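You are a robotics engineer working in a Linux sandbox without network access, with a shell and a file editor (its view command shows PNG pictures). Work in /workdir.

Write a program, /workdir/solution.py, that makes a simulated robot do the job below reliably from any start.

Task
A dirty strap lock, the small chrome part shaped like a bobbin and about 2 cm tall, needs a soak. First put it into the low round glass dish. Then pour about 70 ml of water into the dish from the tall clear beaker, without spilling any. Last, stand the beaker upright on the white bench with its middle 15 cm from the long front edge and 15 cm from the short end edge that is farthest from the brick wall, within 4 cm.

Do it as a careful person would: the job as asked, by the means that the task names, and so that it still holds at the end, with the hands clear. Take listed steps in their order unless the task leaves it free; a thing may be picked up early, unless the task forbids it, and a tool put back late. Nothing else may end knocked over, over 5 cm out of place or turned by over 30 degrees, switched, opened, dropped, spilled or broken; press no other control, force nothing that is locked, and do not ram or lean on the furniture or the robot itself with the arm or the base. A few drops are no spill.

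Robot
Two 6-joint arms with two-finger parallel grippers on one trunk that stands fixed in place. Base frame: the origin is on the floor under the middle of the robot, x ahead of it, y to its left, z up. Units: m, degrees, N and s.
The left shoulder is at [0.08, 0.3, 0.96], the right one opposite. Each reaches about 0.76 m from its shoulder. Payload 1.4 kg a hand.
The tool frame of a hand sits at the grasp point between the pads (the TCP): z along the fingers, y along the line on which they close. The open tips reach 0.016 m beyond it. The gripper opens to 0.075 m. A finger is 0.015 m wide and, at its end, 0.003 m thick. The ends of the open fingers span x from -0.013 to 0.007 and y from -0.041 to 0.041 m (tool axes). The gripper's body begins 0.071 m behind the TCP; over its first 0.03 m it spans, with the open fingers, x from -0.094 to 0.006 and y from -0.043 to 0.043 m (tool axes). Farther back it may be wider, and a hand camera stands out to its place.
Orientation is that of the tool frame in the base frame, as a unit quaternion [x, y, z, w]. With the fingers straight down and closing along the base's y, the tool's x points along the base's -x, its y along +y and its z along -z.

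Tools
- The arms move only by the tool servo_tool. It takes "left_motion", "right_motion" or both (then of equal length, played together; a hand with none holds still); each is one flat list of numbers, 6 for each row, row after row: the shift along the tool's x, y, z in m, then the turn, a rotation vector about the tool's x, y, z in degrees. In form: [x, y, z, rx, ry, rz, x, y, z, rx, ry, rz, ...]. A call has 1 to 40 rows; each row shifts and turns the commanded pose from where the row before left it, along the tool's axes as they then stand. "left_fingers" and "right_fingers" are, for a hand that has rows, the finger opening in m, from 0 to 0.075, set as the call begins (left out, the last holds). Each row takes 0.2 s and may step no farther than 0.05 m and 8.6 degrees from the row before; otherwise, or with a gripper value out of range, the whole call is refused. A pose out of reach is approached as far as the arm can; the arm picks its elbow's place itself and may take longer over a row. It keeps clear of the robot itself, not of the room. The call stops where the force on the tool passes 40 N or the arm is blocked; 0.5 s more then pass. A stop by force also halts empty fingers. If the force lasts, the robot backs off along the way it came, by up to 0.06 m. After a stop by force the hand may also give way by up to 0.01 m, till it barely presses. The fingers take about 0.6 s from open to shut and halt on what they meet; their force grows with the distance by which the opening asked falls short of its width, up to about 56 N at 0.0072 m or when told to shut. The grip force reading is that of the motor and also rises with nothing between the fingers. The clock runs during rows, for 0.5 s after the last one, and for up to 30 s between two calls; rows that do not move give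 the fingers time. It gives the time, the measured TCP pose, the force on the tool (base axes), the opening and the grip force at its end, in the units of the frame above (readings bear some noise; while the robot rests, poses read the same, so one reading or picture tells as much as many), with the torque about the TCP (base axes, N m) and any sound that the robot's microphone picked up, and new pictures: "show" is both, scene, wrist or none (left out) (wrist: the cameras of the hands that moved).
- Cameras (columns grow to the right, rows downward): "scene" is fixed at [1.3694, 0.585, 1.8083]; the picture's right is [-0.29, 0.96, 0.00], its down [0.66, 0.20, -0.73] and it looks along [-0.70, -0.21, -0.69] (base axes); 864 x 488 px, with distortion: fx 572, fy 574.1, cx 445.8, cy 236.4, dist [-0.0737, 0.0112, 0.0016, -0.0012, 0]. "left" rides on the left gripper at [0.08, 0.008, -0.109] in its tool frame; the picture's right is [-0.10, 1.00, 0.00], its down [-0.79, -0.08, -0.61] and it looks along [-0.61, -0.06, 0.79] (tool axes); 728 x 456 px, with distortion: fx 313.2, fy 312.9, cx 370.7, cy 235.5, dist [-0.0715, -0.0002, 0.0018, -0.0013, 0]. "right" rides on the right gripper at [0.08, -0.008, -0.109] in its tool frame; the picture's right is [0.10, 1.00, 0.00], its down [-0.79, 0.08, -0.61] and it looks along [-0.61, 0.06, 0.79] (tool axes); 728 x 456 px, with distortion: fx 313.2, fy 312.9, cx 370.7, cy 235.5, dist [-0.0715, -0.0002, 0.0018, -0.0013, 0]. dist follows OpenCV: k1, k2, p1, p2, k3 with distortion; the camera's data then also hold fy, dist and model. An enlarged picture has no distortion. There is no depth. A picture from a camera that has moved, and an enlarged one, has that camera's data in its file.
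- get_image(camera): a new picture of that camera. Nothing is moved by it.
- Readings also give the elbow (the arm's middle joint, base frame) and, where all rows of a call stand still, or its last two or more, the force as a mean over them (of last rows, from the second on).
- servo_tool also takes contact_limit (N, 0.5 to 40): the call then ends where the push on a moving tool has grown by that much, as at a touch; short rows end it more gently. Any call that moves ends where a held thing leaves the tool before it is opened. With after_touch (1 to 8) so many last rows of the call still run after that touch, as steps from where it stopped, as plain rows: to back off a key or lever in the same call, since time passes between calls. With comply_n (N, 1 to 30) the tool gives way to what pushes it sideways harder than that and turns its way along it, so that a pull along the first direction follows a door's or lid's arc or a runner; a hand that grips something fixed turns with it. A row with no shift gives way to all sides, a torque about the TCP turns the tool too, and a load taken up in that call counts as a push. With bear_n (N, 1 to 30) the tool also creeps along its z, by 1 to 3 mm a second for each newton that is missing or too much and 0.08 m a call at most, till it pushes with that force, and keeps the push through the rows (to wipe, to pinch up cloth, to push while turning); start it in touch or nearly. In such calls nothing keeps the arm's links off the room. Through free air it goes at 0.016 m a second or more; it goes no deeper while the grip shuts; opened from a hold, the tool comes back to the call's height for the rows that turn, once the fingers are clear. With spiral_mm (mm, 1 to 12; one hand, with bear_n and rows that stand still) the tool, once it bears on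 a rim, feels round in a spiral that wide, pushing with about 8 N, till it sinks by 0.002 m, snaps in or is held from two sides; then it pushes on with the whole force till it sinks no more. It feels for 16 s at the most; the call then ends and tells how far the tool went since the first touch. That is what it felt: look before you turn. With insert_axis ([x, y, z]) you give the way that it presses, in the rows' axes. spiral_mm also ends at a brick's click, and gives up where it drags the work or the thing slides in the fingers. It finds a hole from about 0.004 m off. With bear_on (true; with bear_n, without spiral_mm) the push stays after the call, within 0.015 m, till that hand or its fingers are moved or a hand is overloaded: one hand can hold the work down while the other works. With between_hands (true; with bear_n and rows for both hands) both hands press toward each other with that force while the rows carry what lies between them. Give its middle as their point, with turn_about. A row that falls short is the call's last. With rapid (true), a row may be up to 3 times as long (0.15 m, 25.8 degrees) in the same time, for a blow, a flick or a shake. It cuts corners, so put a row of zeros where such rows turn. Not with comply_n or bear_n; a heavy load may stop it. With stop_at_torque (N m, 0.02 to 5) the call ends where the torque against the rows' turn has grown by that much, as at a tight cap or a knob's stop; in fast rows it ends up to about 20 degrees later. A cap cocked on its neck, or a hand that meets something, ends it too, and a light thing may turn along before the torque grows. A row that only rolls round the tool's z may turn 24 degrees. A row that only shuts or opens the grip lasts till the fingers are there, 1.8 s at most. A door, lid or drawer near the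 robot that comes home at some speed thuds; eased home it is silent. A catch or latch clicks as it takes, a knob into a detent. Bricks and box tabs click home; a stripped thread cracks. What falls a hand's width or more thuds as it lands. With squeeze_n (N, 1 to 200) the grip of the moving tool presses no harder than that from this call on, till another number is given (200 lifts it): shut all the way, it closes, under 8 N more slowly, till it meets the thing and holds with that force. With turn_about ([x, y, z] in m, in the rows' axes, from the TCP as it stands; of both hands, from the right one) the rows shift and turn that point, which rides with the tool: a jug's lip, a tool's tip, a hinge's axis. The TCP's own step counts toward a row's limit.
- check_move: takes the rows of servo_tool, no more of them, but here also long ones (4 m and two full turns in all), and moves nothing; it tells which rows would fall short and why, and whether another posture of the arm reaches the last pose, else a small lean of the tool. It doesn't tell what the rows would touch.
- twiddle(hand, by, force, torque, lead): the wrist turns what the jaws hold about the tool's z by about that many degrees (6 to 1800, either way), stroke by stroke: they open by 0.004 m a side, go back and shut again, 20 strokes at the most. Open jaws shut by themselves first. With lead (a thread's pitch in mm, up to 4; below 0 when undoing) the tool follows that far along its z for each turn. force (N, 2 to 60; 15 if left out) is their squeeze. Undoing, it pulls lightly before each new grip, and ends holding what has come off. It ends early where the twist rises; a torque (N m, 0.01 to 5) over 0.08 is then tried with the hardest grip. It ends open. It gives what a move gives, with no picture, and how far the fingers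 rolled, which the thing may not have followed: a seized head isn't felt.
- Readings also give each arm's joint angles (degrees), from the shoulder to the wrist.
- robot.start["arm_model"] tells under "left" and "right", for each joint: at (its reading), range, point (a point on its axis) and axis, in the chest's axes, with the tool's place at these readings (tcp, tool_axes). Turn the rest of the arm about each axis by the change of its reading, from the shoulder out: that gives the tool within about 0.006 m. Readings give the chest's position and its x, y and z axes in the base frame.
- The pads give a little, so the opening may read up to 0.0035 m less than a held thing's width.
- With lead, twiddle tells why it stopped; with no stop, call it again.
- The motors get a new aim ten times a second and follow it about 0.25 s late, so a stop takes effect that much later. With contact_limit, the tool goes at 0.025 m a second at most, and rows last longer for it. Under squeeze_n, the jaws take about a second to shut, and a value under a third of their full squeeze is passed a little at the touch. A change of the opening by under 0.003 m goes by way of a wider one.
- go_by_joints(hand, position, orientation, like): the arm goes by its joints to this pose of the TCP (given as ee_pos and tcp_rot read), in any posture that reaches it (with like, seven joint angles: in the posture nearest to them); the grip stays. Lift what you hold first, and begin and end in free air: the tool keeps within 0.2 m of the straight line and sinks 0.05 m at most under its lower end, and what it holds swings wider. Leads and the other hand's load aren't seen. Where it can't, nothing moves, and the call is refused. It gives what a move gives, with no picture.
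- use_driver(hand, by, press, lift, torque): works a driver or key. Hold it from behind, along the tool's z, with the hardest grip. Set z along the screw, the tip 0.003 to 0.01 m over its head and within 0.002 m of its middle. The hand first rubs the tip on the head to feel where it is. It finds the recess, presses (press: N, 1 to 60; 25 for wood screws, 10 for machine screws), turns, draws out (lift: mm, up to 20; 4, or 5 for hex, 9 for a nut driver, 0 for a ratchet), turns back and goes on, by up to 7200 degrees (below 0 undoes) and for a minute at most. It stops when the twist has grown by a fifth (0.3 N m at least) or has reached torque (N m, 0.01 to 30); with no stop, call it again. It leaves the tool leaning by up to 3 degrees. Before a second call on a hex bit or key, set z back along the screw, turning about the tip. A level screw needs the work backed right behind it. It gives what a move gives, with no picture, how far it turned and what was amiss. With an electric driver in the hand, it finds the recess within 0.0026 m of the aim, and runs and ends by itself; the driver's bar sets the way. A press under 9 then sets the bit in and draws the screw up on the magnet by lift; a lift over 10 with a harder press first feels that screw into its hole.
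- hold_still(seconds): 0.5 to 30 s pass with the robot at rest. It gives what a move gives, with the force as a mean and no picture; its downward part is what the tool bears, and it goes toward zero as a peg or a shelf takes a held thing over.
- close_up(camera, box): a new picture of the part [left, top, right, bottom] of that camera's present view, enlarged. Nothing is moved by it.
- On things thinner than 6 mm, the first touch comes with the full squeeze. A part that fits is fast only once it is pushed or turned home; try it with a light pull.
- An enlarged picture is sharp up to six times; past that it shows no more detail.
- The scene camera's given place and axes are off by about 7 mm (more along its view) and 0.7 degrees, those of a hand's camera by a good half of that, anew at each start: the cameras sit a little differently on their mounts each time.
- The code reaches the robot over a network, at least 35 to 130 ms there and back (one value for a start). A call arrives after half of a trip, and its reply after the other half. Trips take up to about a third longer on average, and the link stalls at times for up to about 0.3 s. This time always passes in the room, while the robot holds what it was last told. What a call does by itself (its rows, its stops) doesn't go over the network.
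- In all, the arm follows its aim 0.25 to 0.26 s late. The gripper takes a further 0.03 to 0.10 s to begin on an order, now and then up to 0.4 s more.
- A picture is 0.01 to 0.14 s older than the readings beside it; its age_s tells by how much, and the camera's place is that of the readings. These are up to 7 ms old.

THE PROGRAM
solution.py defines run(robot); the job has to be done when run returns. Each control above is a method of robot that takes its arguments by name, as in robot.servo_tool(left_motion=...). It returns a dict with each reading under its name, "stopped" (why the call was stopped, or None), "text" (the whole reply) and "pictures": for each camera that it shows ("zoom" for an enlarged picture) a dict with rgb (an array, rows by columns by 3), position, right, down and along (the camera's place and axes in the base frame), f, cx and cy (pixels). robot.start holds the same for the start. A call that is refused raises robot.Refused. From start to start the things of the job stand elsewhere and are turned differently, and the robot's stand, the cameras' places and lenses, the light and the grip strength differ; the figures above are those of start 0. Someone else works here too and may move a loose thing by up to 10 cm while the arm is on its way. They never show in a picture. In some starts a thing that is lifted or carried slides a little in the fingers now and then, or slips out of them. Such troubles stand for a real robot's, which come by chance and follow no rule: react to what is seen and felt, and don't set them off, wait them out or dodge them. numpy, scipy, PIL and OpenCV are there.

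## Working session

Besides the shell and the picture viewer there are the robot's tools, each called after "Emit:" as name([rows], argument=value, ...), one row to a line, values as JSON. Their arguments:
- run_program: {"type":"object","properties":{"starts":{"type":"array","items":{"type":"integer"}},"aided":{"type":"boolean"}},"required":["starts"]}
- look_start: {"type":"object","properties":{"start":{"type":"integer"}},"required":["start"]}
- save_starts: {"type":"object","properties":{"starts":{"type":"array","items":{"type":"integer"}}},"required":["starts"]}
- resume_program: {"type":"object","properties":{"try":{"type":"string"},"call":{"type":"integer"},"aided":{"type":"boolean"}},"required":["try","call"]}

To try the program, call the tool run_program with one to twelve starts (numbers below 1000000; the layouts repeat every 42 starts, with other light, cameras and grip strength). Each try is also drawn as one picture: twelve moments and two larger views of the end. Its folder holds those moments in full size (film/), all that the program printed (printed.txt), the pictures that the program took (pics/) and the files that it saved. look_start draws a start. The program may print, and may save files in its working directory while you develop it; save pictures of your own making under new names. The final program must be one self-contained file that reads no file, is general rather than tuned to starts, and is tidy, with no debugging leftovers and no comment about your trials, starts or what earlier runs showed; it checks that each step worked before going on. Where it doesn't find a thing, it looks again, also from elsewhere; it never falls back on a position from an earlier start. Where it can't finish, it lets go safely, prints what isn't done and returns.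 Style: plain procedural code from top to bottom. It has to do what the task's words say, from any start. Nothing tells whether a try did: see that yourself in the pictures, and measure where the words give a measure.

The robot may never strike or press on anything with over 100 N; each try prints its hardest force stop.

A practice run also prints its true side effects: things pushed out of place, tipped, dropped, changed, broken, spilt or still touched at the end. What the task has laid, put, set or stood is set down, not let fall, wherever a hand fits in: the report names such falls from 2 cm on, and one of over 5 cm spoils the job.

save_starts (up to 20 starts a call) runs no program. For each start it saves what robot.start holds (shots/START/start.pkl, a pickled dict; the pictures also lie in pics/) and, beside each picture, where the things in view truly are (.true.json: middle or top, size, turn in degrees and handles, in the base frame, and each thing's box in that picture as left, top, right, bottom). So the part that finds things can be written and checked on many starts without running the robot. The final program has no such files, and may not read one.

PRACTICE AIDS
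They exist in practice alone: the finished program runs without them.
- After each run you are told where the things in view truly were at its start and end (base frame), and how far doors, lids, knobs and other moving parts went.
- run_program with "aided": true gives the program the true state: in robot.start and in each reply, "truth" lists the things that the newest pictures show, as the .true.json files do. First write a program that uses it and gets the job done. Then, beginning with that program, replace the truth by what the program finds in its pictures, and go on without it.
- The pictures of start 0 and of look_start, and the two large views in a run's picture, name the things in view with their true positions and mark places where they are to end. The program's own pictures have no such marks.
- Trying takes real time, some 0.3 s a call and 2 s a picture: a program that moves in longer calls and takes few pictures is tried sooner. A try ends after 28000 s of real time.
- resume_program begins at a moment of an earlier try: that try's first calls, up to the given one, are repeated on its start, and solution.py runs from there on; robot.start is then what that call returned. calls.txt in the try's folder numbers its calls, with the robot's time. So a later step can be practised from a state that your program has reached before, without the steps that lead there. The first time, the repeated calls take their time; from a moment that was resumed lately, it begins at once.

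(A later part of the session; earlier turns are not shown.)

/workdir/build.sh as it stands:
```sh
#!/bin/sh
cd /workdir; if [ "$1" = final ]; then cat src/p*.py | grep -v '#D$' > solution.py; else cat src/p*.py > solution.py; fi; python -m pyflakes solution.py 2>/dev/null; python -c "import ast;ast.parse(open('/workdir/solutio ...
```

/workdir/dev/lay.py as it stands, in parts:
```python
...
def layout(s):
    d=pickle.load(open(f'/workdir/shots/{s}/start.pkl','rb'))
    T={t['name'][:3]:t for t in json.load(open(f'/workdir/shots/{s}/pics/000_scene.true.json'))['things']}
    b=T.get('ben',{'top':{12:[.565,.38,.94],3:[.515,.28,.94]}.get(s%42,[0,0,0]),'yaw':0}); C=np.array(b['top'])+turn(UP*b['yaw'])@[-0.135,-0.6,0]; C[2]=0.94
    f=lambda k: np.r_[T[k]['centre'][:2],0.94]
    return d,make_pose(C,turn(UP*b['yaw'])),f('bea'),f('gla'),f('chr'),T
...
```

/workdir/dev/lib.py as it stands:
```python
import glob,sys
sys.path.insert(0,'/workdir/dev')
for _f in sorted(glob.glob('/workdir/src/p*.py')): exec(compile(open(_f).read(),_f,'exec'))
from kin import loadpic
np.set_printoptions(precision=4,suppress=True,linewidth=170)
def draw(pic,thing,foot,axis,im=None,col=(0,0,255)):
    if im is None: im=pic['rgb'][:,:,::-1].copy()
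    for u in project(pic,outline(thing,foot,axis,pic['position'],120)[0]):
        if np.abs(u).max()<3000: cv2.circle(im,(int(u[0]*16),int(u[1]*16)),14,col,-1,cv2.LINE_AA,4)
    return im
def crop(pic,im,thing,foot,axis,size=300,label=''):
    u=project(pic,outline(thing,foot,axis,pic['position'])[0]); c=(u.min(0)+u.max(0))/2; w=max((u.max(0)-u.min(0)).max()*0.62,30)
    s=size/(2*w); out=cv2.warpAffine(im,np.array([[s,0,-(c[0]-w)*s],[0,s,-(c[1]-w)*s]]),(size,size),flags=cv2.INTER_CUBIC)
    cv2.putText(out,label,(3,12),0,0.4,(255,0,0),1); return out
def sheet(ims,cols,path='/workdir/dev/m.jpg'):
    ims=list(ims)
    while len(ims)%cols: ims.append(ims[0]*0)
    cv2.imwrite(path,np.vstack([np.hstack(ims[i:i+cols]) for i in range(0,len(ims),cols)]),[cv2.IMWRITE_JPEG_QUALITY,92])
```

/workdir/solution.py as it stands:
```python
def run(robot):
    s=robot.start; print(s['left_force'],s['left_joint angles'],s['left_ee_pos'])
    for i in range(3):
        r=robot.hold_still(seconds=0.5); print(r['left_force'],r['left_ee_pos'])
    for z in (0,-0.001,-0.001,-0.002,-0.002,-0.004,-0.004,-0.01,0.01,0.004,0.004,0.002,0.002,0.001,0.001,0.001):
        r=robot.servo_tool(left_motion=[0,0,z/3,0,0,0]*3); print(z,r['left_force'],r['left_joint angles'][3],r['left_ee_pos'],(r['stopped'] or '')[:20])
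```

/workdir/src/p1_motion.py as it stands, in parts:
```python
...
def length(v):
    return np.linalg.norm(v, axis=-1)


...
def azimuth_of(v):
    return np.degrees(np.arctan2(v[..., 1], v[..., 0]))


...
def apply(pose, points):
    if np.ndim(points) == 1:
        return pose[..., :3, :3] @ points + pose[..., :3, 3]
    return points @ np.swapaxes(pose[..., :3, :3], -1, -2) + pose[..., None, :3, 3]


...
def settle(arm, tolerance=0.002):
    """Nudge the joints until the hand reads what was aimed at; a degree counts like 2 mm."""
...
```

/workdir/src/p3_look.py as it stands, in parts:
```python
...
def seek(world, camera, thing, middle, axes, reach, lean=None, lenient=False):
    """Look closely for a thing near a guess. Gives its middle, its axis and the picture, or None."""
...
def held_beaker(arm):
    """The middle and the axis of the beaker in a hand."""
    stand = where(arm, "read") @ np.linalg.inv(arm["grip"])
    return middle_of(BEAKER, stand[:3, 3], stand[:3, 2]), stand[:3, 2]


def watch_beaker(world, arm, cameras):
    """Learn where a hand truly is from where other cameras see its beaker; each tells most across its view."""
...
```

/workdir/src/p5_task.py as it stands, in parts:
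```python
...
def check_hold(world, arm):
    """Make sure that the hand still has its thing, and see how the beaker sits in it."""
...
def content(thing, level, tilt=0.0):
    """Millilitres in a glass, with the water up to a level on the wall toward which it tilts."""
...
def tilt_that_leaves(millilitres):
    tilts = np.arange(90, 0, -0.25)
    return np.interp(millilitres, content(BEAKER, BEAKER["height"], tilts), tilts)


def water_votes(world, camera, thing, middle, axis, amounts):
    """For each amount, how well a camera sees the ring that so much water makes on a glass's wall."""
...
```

Emit:
look_start(start=35)

```text
t: 0.0
left_ee_pos: [0.3974, 0.2977, 0.8851]
left_tcp_rot: [0.003, 1.0, -0.003, 0.001]
left_force: [-0.3, 0.0, -0.8]
left_ft_torque: [0.0, -0.01, 0.0]
left_finger_gap: 0.0749
left_gripper_force: 0.1
left_joint angles: [0.2, 26.8, 0.0, 93.2, 60.0, 89.6, -0.2]
left_elbow: [0.1965, 0.2987, 1.196]
right_ee_pos: [0.3075, -0.3006, 0.8845]
right_tcp_rot: [0.0, 1.0, 0.003, 0.004]
right_force: [-0.5, 0.9, 0.3]
right_ft_torque: [-0.01, 0.01, 0.01]
right_finger_gap: 0.0751
right_gripper_force: 0.1
right_joint angles: [-0.3, 7.9, 0.0, 118.3, 53.3, 89.7, -0.3]
right_elbow: [0.1168, -0.3009, 1.2205]
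chest position: [-0.0002, -0.0001, 0.9601]
chest axes: [[1.0, 0.0, 0.0], [0.0, 1.0, 0.0], [0.0, 0.0, 1.0]]
pictures: runs/022_start35/pics/000_scene.png, runs/022_start35/pics/000_right.png, runs/022_start35/pics/000_left.png
```

```bash
cd /workdir/dev; cat lay.py; python - <<'E'
from lay import *
for s in (35,15,6,7,26,22,2,8):
    d,C,B,D,L,T=layout(s); print(s,'corner',C[:2,3].round(2),'yaw %.0f'%azimuth_of(C[:3,0]),'B',B[:2].round(3),'D',D[:2].round(3),'L',L[:2].round(3),'dist L',[round(float(length((L-TURRET[h])[:2])),3) for h in HANDS],'D',[round(float(length((D-TURRET[h])[:2])),3) for h in HANDS], 'L bench',apply(np.linalg.inv(C),L)[:2].round(2))
E
```

```text
from lib import *
import json,pickle
def layout(s):
    d=pickle.load(open(f'/workdir/shots/{s}/start.pkl','rb'))
    T={t['name'][:3]:t for t in json.load(open(f'/workdir/shots/{s}/pics/000_scene.true.json'))['things']}
    b=T.get('ben',{'top':{12:[.565,.38,.94],3:[.515,.28,.94]}.get(s%42,[0,0,0]),'yaw':0}); C=np.array(b['top'])+turn(UP*b['yaw'])@[-0.135,-0.6,0]; C[2]=0.94
    f=lambda k: np.r_[T[k]['centre'][:2],0.94]
    return d,make_pose(C,turn(UP*b['yaw'])),f('bea'),f('gla'),f('chr'),T
if __name__=='__main__':
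  for s in range(42):
    d,C,B,D,L,T=layout(s); G=apply(C,np.array([.15,.15,0]))
    r=lambda p:'%.2f/%.2f'%tuple(np.linalg.norm((p-TURRET[h])[:2]) for h in HANDS)
    print(s,'C',C[:2,3].round(2),'B',B[:2].round(2),r(B),'D',D[:2].round(2),r(D),'L',L[:2].round(2),r(L),'G',r(G),'BD %.2f BL %.2f DL %.2f'%(np.linalg.norm(B-D),np.linalg.norm(B-L),np.linalg.norm(D-L)),np.round(d['left_ee_pos'],2)[[0,2]],T['chr'].get('tilt'))
35 corner [ 0.4  -0.14] yaw -45 B [0.824 0.196] D [ 0.752 -0.006] L [0.804 0.091] dist L [0.773, 0.84] D [0.757, 0.752] L bench [0.12 0.45]
15 corner [ 0.48 -0.22] yaw 0 B [0.598 0.341] D [0.554 0.082] L [0.668 0.303] dist L [0.608, 0.856] D [0.54, 0.624] L bench [0.19 0.52]
6 corner [ 0.43 -0.27] yaw 0 B [0.505 0.259] D [ 0.573 -0.015] L [0.616 0.222] dist L [0.561, 0.763] D [0.602, 0.587] L bench [0.19 0.49]
7 corner [ 0.43 -0.32] yaw 0 B [0.519 0.169] D [0.598 0.03 ] L [0.655 0.128] dist L [0.619, 0.733] D [0.602, 0.631] L bench [0.23 0.45]
26 corner [ 0.48 -0.42] yaw 0 B [0.619 0.141] D [0.712 0.024] L [ 0.584 -0.07 ] dist L [0.641, 0.572] D [0.708, 0.728] L bench [0.1  0.35]
22 corner [ 0.58 -0.42] yaw 0 B [0.802 0.166] D [ 0.662 -0.097] L [0.674 0.096] dist L [0.647, 0.731] D [0.721, 0.635] L bench [0.09 0.52]
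2 corner [ 0.48 -0.42] yaw 0 B [0.59  0.197] D [0.692 0.029] L [ 0.555 -0.029] dist L [0.594, 0.564] D [0.688, 0.713] L bench [0.08 0.39]
8 corner [ 0.48 -0.42] yaw 0 B [0.678 0.242] D [ 0.697 -0.046] L [0.61  0.125] dist L [0.577, 0.695] D [0.725, 0.686] L bench [0.13 0.54]
```

View /workdir/runs/022_start35/pics/000_scene.png

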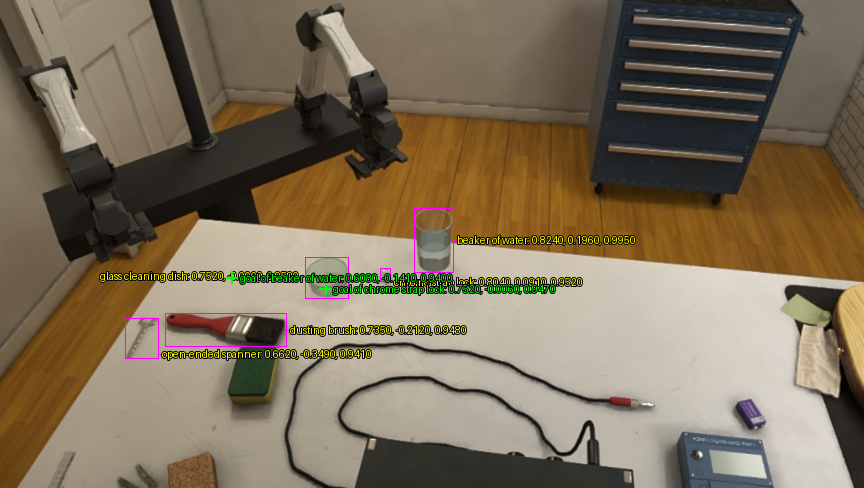

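```bash
cd /workdir; ./build.sh
```

```text
1359 solution.py
```

Emit:
run_program(starts=[8,33,20,2,0,4,6,9,11,12,14,26], aided=true)

```text
start 8: the program ran to its end; ended at 320 s after 216 calls; force stops 0; side effects: none; picture: runs/023_start8/film.png
truly, at the start (base frame, m): chrome strap lock middle [0.61, 0.125, 0.952], turned -50.0 degrees; glass cleaning dish middle [0.697, -0.046, 0.958], turned -135.0 degrees; beaker of water middle [0.678, 0.242, 0.995], turned -170.0 degrees; bench front strip top [0.615, 0.18, 0.94], turned 0.0 degrees
truly, at the end (base frame, m): chrome strap lock middle [0.682, -0.063, 0.956], turned -59.0 degrees; glass cleaning dish middle [0.697, -0.046, 0.958], turned -135.0 degrees; beaker of water middle [0.628, -0.267, 0.995], turned 134.0 degrees; bench front strip top [0.615, 0.18, 0.94], turned 0.0 degrees
truly, parts that move: tuner input socket turns from 0 (shut) to 360 (open) degrees: 0 at the start, 0 to 0 on the way, 0 at the end; amplifier volume knob turns from 0 (shut) to 300 (open) degrees: 0 at the start, 0 to 0 on the way, 0 at the end; amplifier gain knob turns from 0 (shut) to 300 (open) degrees: 150 at the start, 150 to 150 on the way, 150 at the end; amplifier power key slides from 0 (shut) to 2 (open) mm: -0 at the start, -0 to -0 on the way, -0 at the end
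The beaker holds 182 ml
86 ml have been poured
Done
end beaker 104.0; end dish 84.0; t 318.4 cpu 45

start 33: the program ran to its end; ended at 243 s after 167 calls; force stops 0; side effects: none; picture: runs/023_start33/film.png
truly, at the start (base frame, m): chrome strap lock middle [0.599, -0.162, 0.952], turned 39.0 degrees; glass cleaning dish middle [0.687, -0.053, 0.958], turned -4.0 degrees; beaker of water middle [0.698, 0.069, 0.995], turned 73.0 degrees; bench front strip top [0.615, 0.08, 0.94], turned 0.0 degrees
truly, at the end (base frame, m): chrome strap lock middle [0.703, -0.053, 0.952], turned 133.0 degrees; glass cleaning dish middle [0.687, -0.053, 0.958], turned -4.0 degrees; beaker of water middle [0.616, -0.382, 0.995], turned 45.0 degrees; bench front strip top [0.615, 0.08, 0.94], turned 0.0 degrees
truly, parts that move: amplifier power key slides from 0 (shut) to 2 (open) mm: -0 at the start, -0 to -0 on the way, -0 at the end; amplifier volume knob turns from 0 (shut) to 300 (open) degrees: 0 at the start, 0 to 0 on the way, 0 at the end; amplifier gain knob turns from 0 (shut) to 300 (open) degrees: 150 at the start, 150 to 150 on the way, 150 at the end
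The beaker holds 180 ml
67 ml have been poured
Done
end beaker 115.0; end dish 73.0; t 241.9 cpu 51

start 20: the program ran to its end; ended at 294 s after 216 calls; force stops 2, the hardest at 40 N; side effects: none; picture: runs/023_start20/film.png
truly, at the start (base frame, m): chrome strap lock middle [0.547, 0.005, 0.952], turned 148.0 degrees; glass cleaning dish middle [0.578, -0.166, 0.958], turned 64.0 degrees; beaker of water middle [0.768, 0.133, 0.995], turned 117.0 degrees; bench front strip top [0.774, 0.117, 0.94], turned -45.0 degrees; open-ended spanner middle [0.521, -0.42, 0.941], turned -40.0 degrees; dusting brush middle [0.594, -0.283, 0.948], turned 45.0 degrees
truly, at the end (base frame, m): chrome strap lock middle [0.577, -0.171, 0.956], turned 125.0 degrees; glass cleaning dish middle [0.574, -0.174, 0.958], turned 68.0 degrees; beaker of water middle [0.478, -0.218, 0.995], turned 81.0 degrees; bench front strip top [0.774, 0.117, 0.94], turned -45.0 degrees; open-ended spanner middle [0.521, -0.42, 0.941], turned -40.0 degrees; dusting brush middle [0.594, -0.283, 0.948], turned 45.0 degrees
The beaker holds 181 ml
!! 135.6 stopped in row 3 (left hand): the force on the tool passed its limit at 40 N (the readings are from after the stop); the commanded pose is now the measured one
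!! 136.9 stopped in row 4 (left hand): the force on the tool passed its limit at 40 N (the readings are from after the stop); the commanded pose is now the measured one
Looking again: the left arm stopped short (stopped in row 4 (left hand): the force on the tool passed its limit at 40 N (the readings are from after the stop); the commanded pose is now the measured one)
72 ml have been poured
!! 284.6 right hand out of reach, approached as far as the arm can: row 1 (row 1: the arm can't take that pose from this posture; short by 0.0 m and 3.0 degrees)
Looking again: the right arm stopped short (out of reach)
Done
end beaker 111.5; end dish 75.0; t 292.6 cpu 44

start 2: the program ran to its end; ended at 285 s after 192 calls; force stops 0; side effects: none; picture: runs/023_start2/film.png
truly, at the start (base frame, m): chrome strap lock middle [0.555, -0.029, 0.952], turned 138.0 degrees; glass cleaning dish middle [0.692, 0.029, 0.958], turned 42.0 degrees; beaker of water middle [0.59, 0.197, 0.995], turned 6.0 degrees; bench front strip top [0.615, 0.18, 0.94], turned 0.0 degrees
truly, at the end (base frame, m): chrome strap lock middle [0.706, 0.018, 0.952], turned -95.0 degrees; glass cleaning dish middle [0.692, 0.029, 0.958], turned 42.0 degrees; beaker of water middle [0.634, -0.263, 0.995], turned -32.0 degrees; bench front strip top [0.615, 0.18, 0.94], turned 0.0 degrees
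The beaker holds 182 ml
66 ml have been poured
Done
end beaker 118.5; end dish 66.5; t 283.2 cpu 72

start 0: the program ran to its end; ended at 264 s after 177 calls; force stops 0; side effects: none; picture: runs/023_start0/film.png
truly, at the start (base frame, m): chrome strap lock middle [0.672, 0.16, 0.952], turned 163.0 degrees; glass cleaning dish middle [0.625, 0.031, 0.958], turned 33.0 degrees; beaker of water middle [0.636, 0.274, 0.995], turned -97.0 degrees; bench front strip top [0.665, 0.33, 0.94], turned 0.0 degrees
truly, at the end (base frame, m): chrome strap lock middle [0.625, 0.027, 0.956], turned 140.0 degrees; glass cleaning dish middle [0.625, 0.031, 0.958], turned 33.0 degrees; beaker of water middle [0.687, -0.121, 0.995], turned -138.0 degrees; bench front strip top [0.665, 0.33, 0.94], turned 0.0 degrees
The beaker holds 181 ml
66 ml have been poured
Done
end beaker 114.5; end dish 69.5; t 263.1 cpu 39

start 4: the program ran to its end; ended at 221 s after 147 calls; force stops 0; side effects: none; picture: runs/023_start4/film.png
truly, at the start (base frame, m): chrome strap lock middle [0.594, 0.227, 0.952], turned -79.0 degrees; glass cleaning dish middle [0.443, 0.118, 0.958], turned -82.0 degrees; beaker of water middle [0.493, 0.364, 0.995], turned -111.0 degrees; bench front strip top [0.515, 0.33, 0.94], turned 0.0 degrees; open-ended spanner middle [0.715, -0.229, 0.941], turned 5.0 degrees; dusting brush middle [0.67, -0.08, 0.948], turned 90.0 degrees
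truly, at the end (base frame, m): glass cleaning dish middle [0.443, 0.118, 0.958], turned -82.0 degrees; beaker of water middle [0.54, -0.117, 0.995], turned -161.0 degrees; bench front strip top [0.515, 0.33, 0.94], turned 0.0 degrees
truly, parts that move: amplifier power key slides from 0 (shut) to 2 (open) mm: -0 at the start, -0 to -0 on the way, -0 at the end
The beaker holds 181 ml
84 ml have been poured
Done
end beaker 101.5; end dish 87.5; t 219.6 cpu 33

start 6: the program ran to its end; ended at 242 s after 169 calls; force stops 0; side effects: none; picture: runs/023_start6/film.png
truly, at the start (base frame, m): chrome strap lock middle [0.616, 0.222, 0.952], turned -110.0 degrees; glass cleaning dish middle [0.573, -0.015, 0.958], turned -112.0 degrees; beaker of water middle [0.505, 0.259, 0.995], turned -91.0 degrees; bench front strip top [0.565, 0.33, 0.94], turned 0.0 degrees
truly, at the end (base frame, m): glass cleaning dish middle [0.573, -0.015, 0.958], turned -112.0 degrees; beaker of water middle [0.583, -0.122, 0.995], turned -117.0 degrees; bench front strip top [0.565, 0.33, 0.94], turned 0.0 degrees
The beaker holds 182 ml
72 ml have been poured
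Done
end beaker 111.0; end dish 75.0; t 240.9 cpu 55

start 9: the program ran to its end; ended at 264 s after 174 calls; force stops 0; side effects: none; picture: runs/023_start9/film.png
truly, at the start (base frame, m): chrome strap lock middle [0.528, 0.015, 0.952], turned 19.0 degrees; glass cleaning dish middle [0.623, -0.108, 0.958], turned 143.0 degrees; beaker of water middle [0.66, 0.01, 0.995], turned -179.0 degrees; bench front strip top [0.615, 0.08, 0.94], turned 0.0 degrees
truly, at the end (base frame, m): chrome strap lock middle [0.63, -0.108, 0.956], turned 2.0 degrees; glass cleaning dish middle [0.623, -0.108, 0.958], turned 143.0 degrees; beaker of water middle [0.63, -0.373, 0.995], turned 144.0 degrees; bench front strip top [0.615, 0.08, 0.94], turned 0.0 degrees
The beaker holds 182 ml
Looking again: the beaker has slid in the fingers
70 ml have been poured
Done
end beaker 114.0; end dish 70.5; t 263.2 cpu 41

start 11: the program ran to its end; ended at 270 s after 185 calls; force stops 0; side effects: none; picture: runs/023_start11/film.png
truly, at the start (base frame, m): chrome strap lock middle [0.525, 0.047, 0.952], turned -101.0 degrees; glass cleaning dish middle [0.554, -0.087, 0.958], turned 89.0 degrees; beaker of water middle [0.596, 0.197, 0.995], turned -134.0 degrees; bench front strip top [0.565, 0.13, 0.94], turned 0.0 degrees; dusting brush middle [0.72, -0.28, 0.948], turned 90.0 degrees
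truly, at the end (base frame, m): chrome strap lock middle [0.554, -0.092, 0.956], turned -119.0 degrees; glass cleaning dish middle [0.554, -0.088, 0.958], turned 88.0 degrees; beaker of water middle [0.586, -0.316, 0.995], turned 169.0 degrees; bench front strip top [0.565, 0.13, 0.94], turned 0.0 degrees
truly, parts that move: tuner input socket turns from 0 (shut) to 360 (open) degrees: 0 at the start, 0 to 0 on the way, 0 at the end; tuner power key slides from 0 (shut) to 2 (open) mm: -0 at the start, -0 to -0 on the way, -0 at the end
The beaker holds 181 ml
Looking again: the right hand doesn't see the strap lock where it was
69 ml have been poured
Done
end beaker 113.5; end dish 71.5; t 268.6 cpu 44

start 12: the program ran to its end; ended at 214 s after 142 calls; force stops 0; side effects: none; picture: runs/023_start12/film.png
truly, at the start (base frame, m): chrome strap lock middle [0.514, 0.168, 0.952], turned -142.0 degrees; glass cleaning dish middle [0.608, 0.033, 0.958], turned 154.0 degrees; beaker of water middle [0.559, 0.391, 0.995], turned 3.0 degrees; open-ended spanner middle [0.765, -0.179, 0.941], turned 5.0 degrees; dusting brush middle [0.72, -0.03, 0.948], turned 90.0 degrees
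truly, at the end (base frame, m): chrome strap lock middle [0.607, 0.029, 0.956], turned -152.0 degrees; glass cleaning dish middle [0.608, 0.033, 0.958], turned 154.0 degrees; beaker of water middle [0.585, -0.078, 0.995], turned -43.0 degrees; bench front strip top [0.565, 0.38, 0.94], turned 0.0 degrees
The beaker holds 180 ml
68 ml have been poured
Done
end beaker 115.5; end dish 70.0; t 212.9 cpu 34

start 14: the program ran to its end; ended at 279 s after 175 calls; force stops 0; side effects: none; picture: runs/023_start14/film.png
truly, at the start (base frame, m): chrome strap lock middle [0.515, -0.017, 0.952], turned -110.0 degrees; glass cleaning dish middle [0.599, -0.109, 0.958], turned -113.0 degrees; beaker of water middle [0.626, 0.296, 0.995], turned -156.0 degrees; bench front strip top [0.565, 0.23, 0.94], turned 0.0 degrees; dusting brush middle [0.72, -0.18, 0.948], turned 90.0 degrees
truly, at the end (base frame, m): chrome strap lock middle [0.6, -0.111, 0.956], turned -124.0 degrees; glass cleaning dish middle [0.599, -0.109, 0.958], turned -113.0 degrees; beaker of water middle [0.58, -0.218, 0.995], turned 145.0 degrees; bench front strip top [0.565, 0.23, 0.94], turned 0.0 degrees
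truly, parts that move: tuner input socket turns from 0 (shut) to 360 (open) degrees: 0 at the start, 0 to 0 on the way, 0 at the end; tuner power key slides from 0 (shut) to 2 (open) mm: -0 at the start, -0 to -0 on the way, -0 at the end; amplifier volume knob turns from 0 (shut) to 300 (open) degrees: 0 at the start, 0 to 0 on the way, 0 at the end; amplifier gain knob turns from 0 (shut) to 300 (open) degrees: 150 at the start, 150 to 150 on the way, 150 at the end; amplifier power key slides from 0 (shut) to 2 (open) mm: -0 at the start, -0 to -0 on the way, -0 at the end
The beaker holds 181 ml
76 ml have been poured
Done
end beaker 106.5; end dish 79.0; t 277.2 cpu 38

start 26: the program ran to its end; ended at 302 s after 213 calls; force stops 0; side effects: none; picture: runs/023_start26/film.png
truly, at the start (base frame, m): chrome strap lock middle [0.584, -0.07, 0.952], turned 92.0 degrees; glass cleaning dish middle [0.712, 0.024, 0.958], turned 94.0 degrees; beaker of water middle [0.619, 0.141, 0.995], turned -32.0 degrees; bench front strip top [0.615, 0.18, 0.94], turned 0.0 degrees
truly, at the end (base frame, m): chrome strap lock middle [0.734, 0.021, 0.956], turned 133.0 degrees; glass cleaning dish middle [0.712, 0.024, 0.958], turned 94.0 degrees; beaker of water middle [0.631, -0.267, 0.995], turned -66.0 degrees; bench front strip top [0.615, 0.18, 0.94], turned 0.0 degrees
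truly, parts that move: amplifier power key slides from 0 (shut) to 2 (open) mm: -0 at the start, -0 to -0 on the way, -0 at the end; amplifier volume knob turns from 0 (shut) to 300 (open) degrees: 0 at the start, 0 to 0 on the way, 0 at the end; amplifier gain knob turns from 0 (shut) to 300 (open) degrees: 150 at the start, 150 to 150 on the way, 150 at the end
The beaker holds 180 ml
Looking again: the left hand doesn't see the strap lock where it was
70 ml have been poured
Done
end beaker 116.5; end dish 73.0; t 300.8 cpu 47
```

```bash
cd /workdir; for s in 8 4 14 33 2 0 6 9 11 12 26; do echo "== $s"; grep "DISH\|TILT" runs/023_start$s/log.txt | sed 's/ lag.*//' | awk '{ if ($2=="DISH") d=$3; else { printf "%s | ", d; $1=""; $2=""; print; d="" } }'; done
```

```text
== 8
 |   cmd 1.0 est 1.3 true 1 err [-0.9 -2. -1.2]
 |   cmd 37.2 est 37.1 true 37 err [-5.1 1.6 0.3]
 |   cmd 52.6 est 52.6 true 53 err [-4.4 1.9 1.7]
50.0 |   cmd 64.8 est 64.2 true 64 err [-4.4 1.9 2.5]
64.0 |   cmd 66.4 est 65.7 true 67 err [-4.4 2.2 3.1]
65.5 |   cmd 67.1 est 66.7 true 68 err [-4.7 1.2 2.5]
66.0 |   cmd 67.6 est 67.1 true 67 err [-3.5 1.5 2.7]
80.5 |   cmd 68.2 est 67.8 true 69 err [-4.6 2.5 3. ]
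== 4
 |   cmd 0.8 est 0.7 true 1 err [ 1.4 -1.6 -0.4]
 |   cmd 37.2 est 37.2 true 37 err [ 1. 0.5 -0.5]
 |   cmd 52.9 est 52.8 true 52 err [ 0.4 0. -1. ]
39.0 |   cmd 65.0 est 64.9 true 65 err [ 1.6 -0.7 0.5]
57.5 |   cmd 66.6 est 66.4 true 67 err [ 1.8 -0.5 1.7]
86.0 |   cmd 68.0 est 68.1 true 69 err [ 1.6 -1.2 1.9]
== 14
 |   cmd 0.7 est 0.8 true 1 err [ 1.1 -2.1 -1. ]
 |   cmd 37.5 est 37.7 true 37 err [-2.8 -0.1 0.5]
 |   cmd 52.3 est 52.4 true 52 err [-4.1 0.1 1.2]
40.0 |   cmd 65.0 est 64.8 true 65 err [-4.6 1.5 1.2]
51.0 |   cmd 66.6 est 66.3 true 66 err [-4.2 2.7 1.6]
64.5 |   cmd 68.2 est 67.9 true 68 err [-3.9 2.6 2.8]
78.5 |   cmd 68.8 est 68.7 true 69 err [-4. 2.7 2.5]
== 33
 |   cmd 1.4 est 1.3 true 2 err [0.3 0.3 0.1]
 |   cmd 36.4 est 36.6 true 37 err [-2.2 2.4 1.2]
 |   cmd 52.1 est 51.5 true 53 err [-1.8 1.6 1.3]
58.5 |   cmd 65.2 est 64.5 true 66 err [-1.1 2.6 1.6]
63.0 |   cmd 66.5 est 66.1 true 66 err [-3.5 0.5 0.8]
68.0 |   cmd 67.3 est 67.0 true 67 err [-1.8 0.9 1.3]
73.5 |   cmd 67.8 est 67.1 true 68 err [-2.1 -0.1 0.4]
== 2
 |   cmd 0.7 est 0.8 true 1 err [ 0.3 2.1 -4.7]
 |   cmd 36.7 est 37.0 true 37 err [ 1.3 0.6 -1.7]
 |   cmd 53.3 est 53.3 true 53 err [ 1.4 -0.3 -1.7]
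45.0 |   cmd 65.0 est 64.8 true 64 err [ 2.2 -0.7 -0.5]
60.5 |   cmd 66.6 est 66.2 true 66 err [ 2.2 -0.4 -0.3]
69.0 |   cmd 67.6 est 67.1 true 67 err [ 1.9 -0.9 -0.9]
== 0
 |   cmd 0.3 est 0.2 true 1 err [ 0.3 -1.1 -0.4]
 |   cmd 36.8 est 37.0 true 37 err [ 1.8 -0.4 0.3]
 |   cmd 52.6 est 52.7 true 53 err [ 1. -0.2 0.5]
44.0 |   cmd 65.0 est 64.1 true 64 err [1. 1.5 1.4]
59.5 |   cmd 66.6 est 65.7 true 66 err [ 1.3 -0.1 1. ]
69.0 |   cmd 67.8 est 67.3 true 68 err [ 2. -0.5 1.2]
== 6
 |   cmd 0.5 est 0.4 true 1 err [ 1.4 -0.5 -0.5]
 |   cmd 36.8 est 36.8 true 37 err [ 1.6 -0.8 0.5]
 |   cmd 52.7 est 52.7 true 53 err [1. 0.5 0.6]
46.0 |   cmd 65.0 est 64.3 true 65 err [0.7 0.9 1.8]
59.5 |   cmd 66.6 est 66.2 true 66 err [0. 0.6 2.5]
73.5 |   cmd 67.7 est 67.1 true 68 err [0.8 1.3 0.5]
== 9
 |   cmd 0.6 est 0.8 true 1 err [-0.7 0.8 -1.5]
 |   cmd 36.8 est 36.8 true 37 err [-1.6 1. 1.1]
 |   cmd 52.7 est 52.8 true 52 err [-3.8 1.1 1. ]
23.0 |   cmd 64.9 est 64.6 true 62 err [-2.4 0.5 0.3]
50.0 |   cmd 66.5 est 65.9 true 66 err [-2.3 1.6 0.2]
71.0 |   cmd 68.1 est 67.7 true 68 err [-2.3 1.3 1. ]
== 11
 |   cmd 2.6 est 2.3 true 4 err [-5. 2.2 2. ]
 |   cmd 36.3 est 35.9 true 36 err [-1.9 -1.9 -0.2]
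 |   cmd 53.3 est 52.9 true 53 err [-2. -3.6 -0.4]
33.5 |   cmd 65.0 est 64.7 true 65 err [-1.4 -3.6 0.7]
60.5 |   cmd 66.6 est 66.5 true 67 err [-0.5 -3.6 -0.2]
71.0 |   cmd 67.7 est 67.7 true 68 err [-0.3 -3.4 -0.1]
== 12
 |   cmd 0.5 est 0.8 true 1 err [ 0.8 -2.2 -0.4]
 |   cmd 36.9 est 37.2 true 37 err [ 2. 0.1 -0.4]
 |   cmd 52.8 est 52.6 true 52 err [2. 1.9 0. ]
41.0 |   cmd 65.1 est 64.9 true 65 err [ 2.4 1.2 -0.2]
59.0 |   cmd 66.7 est 66.5 true 66 err [ 1.8 0.7 -1. ]
69.5 |   cmd 67.9 est 67.5 true 67 err [ 2.3 1.1 -0.8]
== 26
 |   cmd 0.4 est 0.5 true 0 err [-1.4 -0.5 0.2]
 |   cmd 36.7 est 36.9 true 37 err [-0.4 1. -0.7]
 |   cmd 53.3 est 53.2 true 53 err [-1.3 0.2 1. ]
41.0 |   cmd 65.2 est 64.6 true 64 err [-0.1 0.1 1.6]
60.5 |   cmd 66.8 est 66.2 true 66 err [-0.5 -0.5 1. ]
64.5 |   cmd 67.9 est 67.3 true 67 err [ 1.1 -1. 2.1]
71.5 |   cmd 68.5 est 67.7 true 68 err [ 0.7 -0.9 2.8]
```

```bash
cd /workdir; grep "choose\|pour\|RETRY\|TILT\|grip\|DISH" runs/023_start20/log.txt | cut -c1-170; awk '$1>125 && $1<142' runs/023_start20/trace.txt | cut -c1-150;  awk '$1>275 && $1<290' runs/023_start20/trace.txt | cut -c1-150
```

```text
40.4 choose strap lock 0.8 right [-6.   0.  22.5] 48 None
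66.2 choose strap lock 0.4 right [-6.   0.  22.5] 48 None
85.6 choose beaker 10.2 left [-4.  0. 86.] 14 [57.9  1.8 94. ]
105.8   grip [-6.1 -0.7 85.4] [ 0.1 -0.  -0. ]
105.8 choose beaker 6.9 left [-6.1 -0.7 85.4] 14 None
105.8 pour -53.79609500590079 -68.0
111.2   grip [-6.  -0.6 85.5] [-0.4  0.2 -0. ]
115.4   grip [-6.1 -0.5 85.4] [ 0.2  0.  -0. ]
118.5 TILT cmd 1.2 est 1.2 true 2 err [-0.4 -2.1  1. ] lag [-0.4  0.5  1.8]
125.4   grip [-7.  -0.3 85.8] [-0.2  2.  -0. ]
125.4 TILT cmd 36.3 est 36.0 true 36 err [-0.3 -0.5  1.1] lag [-0.8 -0.8 -1. ]
132.4   grip [-6.9 -0.5 86.2] [-0.4  0.5 -0. ]
132.4 TILT cmd 52.9 est 53.0 true 54 err [-0.6  0.2  0.9] lag [0.5 0.5 4.2]
136.9 RETRY the left arm stopped short (stopped in row 4 (left hand): the force on the tool passed its limit at 40 N (the readings are from after the stop); the commanded
139.9 choose beaker 7.7 left [-6.9 -0.5 86.2] 17 [58.2 -2.1 94. ]
144.8   grip [-5.8 -0.7 85.4] [ 0.2 -4.   0. ]
148.6   grip [-5.8 -0.6 85.3] [-0.2 -0.2  0. ]
163.8 choose beaker 4.5 right [-2.  0. 64.] 28 None
186.8   grip [-3.5  0.2 60.7] [0.3 0.  0. ]
186.8 choose beaker 4.0 right [-3.5  0.2 60.7] 28 None
186.8 pour -21.803246275126014 -40.0
190.3   grip [-4.5  0.5 60.1] [ 0.2 -0.1 -0. ]
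193.6   grip [-4.8 -0.5 60.2] [-0.3  0.3  0. ]
197.8 TILT cmd 1.9 est 2.1 true 4 err [-0.2 -4.3  5. ] lag [ 1.1 -1.3  0.1]
205.9   grip [-4.8 -0.6 60.3] [0.  0.2 0. ]
205.9 TILT cmd 36.0 est 36.1 true 36 err [ 6.1 -0.4  2.3] lag [ 0.8 -0.6 -2.1]
210.7   grip [-4.2 -0.1 59.6] [-0.  -1.2 -0. ]
210.7 TILT cmd 53.3 est 53.4 true 53 err [-0.4 -4.4 -0.7] lag [ 1.  -0.8  0.6]
222.2 DISH 37.0 0.67
222.2 TILT cmd 65.0 est 64.9 true 64 err [ 0.2 -1.8 -1.1] lag [ 2.3 -2.7  6.6]
222.2   grip [-3.1  0.2 60.4] [0.3 0.6 0. ]
231.1 DISH 50.0 0.55
231.1 TILT cmd 66.6 est 66.2 true 66 err [ 1.8 -2.3 -1.6] lag [ 2.6 -2.9  8.8]
231.1   grip [-3.1  0.  60.5] [0.  0.1 0. ]
239.3 DISH 70.5 0.46
239.3 TILT cmd 68.2 est 67.9 true 68 err [ 1.7 -2.7 -1.2] lag [ 3.6 -3.3  9. ]
270.3 choose beaker 0.1 right [-3.1  0.  60.5] 28 None
274.4   grip [-3.9  0.2 59.6] [ 0.2 -0.7 -0. ]
277.6   grip [-3.9  0.2 59.7] [-0.1  0.1  0. ]
284.6 RETRY the right arm stopped short (out of reach)
125.4 left [ 599.1 -107.2 1073.8] e=[-0.8 -0.8 -1. ] r=[-0.2  0.3 -0.1] gap=0.0693 g=32.9 q=[-38.  48.  43.  21.   4.  42.]
130.1 left [ 585.4 -137.4 1061.7] e=[-1.4 -1.3 -1.3] r=[-0.1  0.2 -0. ] gap=0.0693 g=32.5 q=[-45.  57.  28.  30.  -9.  54.]
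130.9 left [ 586.  -136.7 1066. ] e=[-0.8 -0.6  3. ] r=[-0.5 -0.2 -0. ] gap=0.0693 g=33.1 q=[-45.  57.  28.  30.  -9.  54.]
131.7 left [ 587.7 -136.6 1060.9] e=[ 0.9 -0.5 -2.1] r=[ 0.2 -0.1 -0.1] gap=0.0693 g=33.1 q=[-45.  58.  28.  30.  -9.  54.]
132.4 left [ 587.3 -135.6 1067.2] e=[0.5 0.5 4.2] r=[-0.2 -0.5 -0. ] gap=0.0693 g=33.0 q=[-45.  57.  28.  30.  -9.  54.]
135.6 left [ 590.8 -137.2 1047.7] e=[ -1.3   3.4 -16.4] r=[ 1.4  0.2 -0.1] gap=0.0693 g=32.9 q=[-45.  60.  25.  31. -10.  54.] stopped in row 3 (left 
136.9 left [ 585.1 -134.4 1043.3] e=[ -6.    7.9 -19.9] r=[1.7 2.6 0.1] gap=0.0693 g=32.7 q=[-45.  60.  25.  34. -10.  54.] stopped in row 4 (left han
138.3 left [ 585.5 -134.9 1039.5] e=[ 0.4 -0.5 -3.8] r=[0.3 0.3 0. ] gap=0.0693 g=32.7 q=[-45.  60.  24.  34. -10.  54.]
139.9 right [ 302.9 -391.7 1110. ] e=[-1.4 -2.8  0. ] r=[-0.1 -0.9 -0.6] gap=0.0749 g=0.0 q=[-22. -31. 107.  55.  -2.  -0.]
277.6 right [ 468.8 -224.2 1033.4] e=[ 3.9 -4.9  6.7] r=[ 0.5 -1.8 -0.6] gap=0.0684 g=32.5 q=[ 10. -11. 123.   4.  -2.   1.]
279.0 right [ 467.3 -222.4 1028.1] e=[ 2.4 -3.1  1.4] r=[ 0.1 -0.7 -0.2] gap=0.0684 g=32.0 q=[ 10. -10. 123.   5.  -2.   0.]
279.8 right [ 465.8 -219.5 1026.8] e=[ 0.9 -0.2  0.1] r=[-0.1 -0.2  0.1] gap=0.0684 g=33.0 q=[ 10. -10. 123.   5.  -2.   0.]
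281.8 right [ 471.7 -219.  1011.3] e=[ 3.8 -0.5  3.4] r=[-0.1 -0.7  0. ] gap=0.0684 g=32.1 q=[ 10.  -8. 126.  -0.  -2.   0.]
282.6 right [ 472.4 -218.2 1010.7] e=[4.5 0.3 4.8] r=[-0.1 -1.1  0.1] gap=0.0684 g=32.0 q=[ 10.  -8. 127.  -1.  -2.   0.]
283.4 right [ 472.9 -219.2 1009.9] e=[ 5.  -0.7  6. ] r=[-0.  -1.5  0. ] gap=0.0684 g=32.3 q=[ 10.  -8. 127.  -2.  -2.   0.]
284.6 right [ 473.3 -218.5 1011. ] e=[ 5.4 -0.   7.1] r=[-0.  -1.5  0. ] gap=0.0749 g=0.1 q=[ 10.  -8. 127.  -2.  -2.   0.] right hand out of reach, a
286.4 right [ 473.3 -218.5 1011. ] e=[0. 0. 0.] r=[0. 0. 0.] gap=0.0749 g=0.2 q=[ 10.  -8. 127.  -2.  -2.   0.]
```

```bash
cd /workdir; ./build.sh; cat >> solution.py <<'E'

def pour_once(world, arm, ways, cameras, leeway):
    dry = min(tilt_that_leaves(world["supply"] - world["poured"]) - 5, 58)
    for tilt in (0.7 * dry, dry):
        tip(world, arm, ways, tilt, 2); settle(arm); check_hold(world, arm); watch_beaker(world, arm, cameras)
    tip(world, arm, ways, dry, 2); settle(arm)
    amounts = np.arange(0, 120, 0.5); obs = cameras[-1]
    f = seek(world, obs, DISH, world["seen"]["dish"][0], [UP], 0.01, 1); dm = f[0]
    for tilt in np.arange(64, 70.1, 0.5):
        tip(world, arm, ways, tilt, 0.35); t0 = DBG['t']; out = []
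        for wait in (0, 1, 2, 4):
            if wait: world["robot"].hold_still(seconds=wait)
            v = water_votes(world, obs, DISH, dm, UP, amounts); out.append('%.1fs %.1f(%.2f)' % (DBG['t'] - t0, amounts[v.argmax()], v.max()))
        m, ax = held_beaker(arm); f = seek(world, obs, BEAKER, m, [ax], 0.012, 3, True); tt = np.degrees(np.arccos(f[1][2])) if f else 0
        print('%.1f read %.1f seen %.1f true %s geo %.0f |' % (tilt, np.degrees(np.arccos(ax[2])), tt, DBG['truth']['bea'].get('tilt'), world['supply'] - content(BEAKER, 0.11, tt)[0]), *out)
    print(DBG['truth']['bea'])
    raise SystemExit
E
sed -i 's/^    raise SystemExit$/    raise KeyError("end of experiment")/' solution.py
```

```text
1359 solution.py
```

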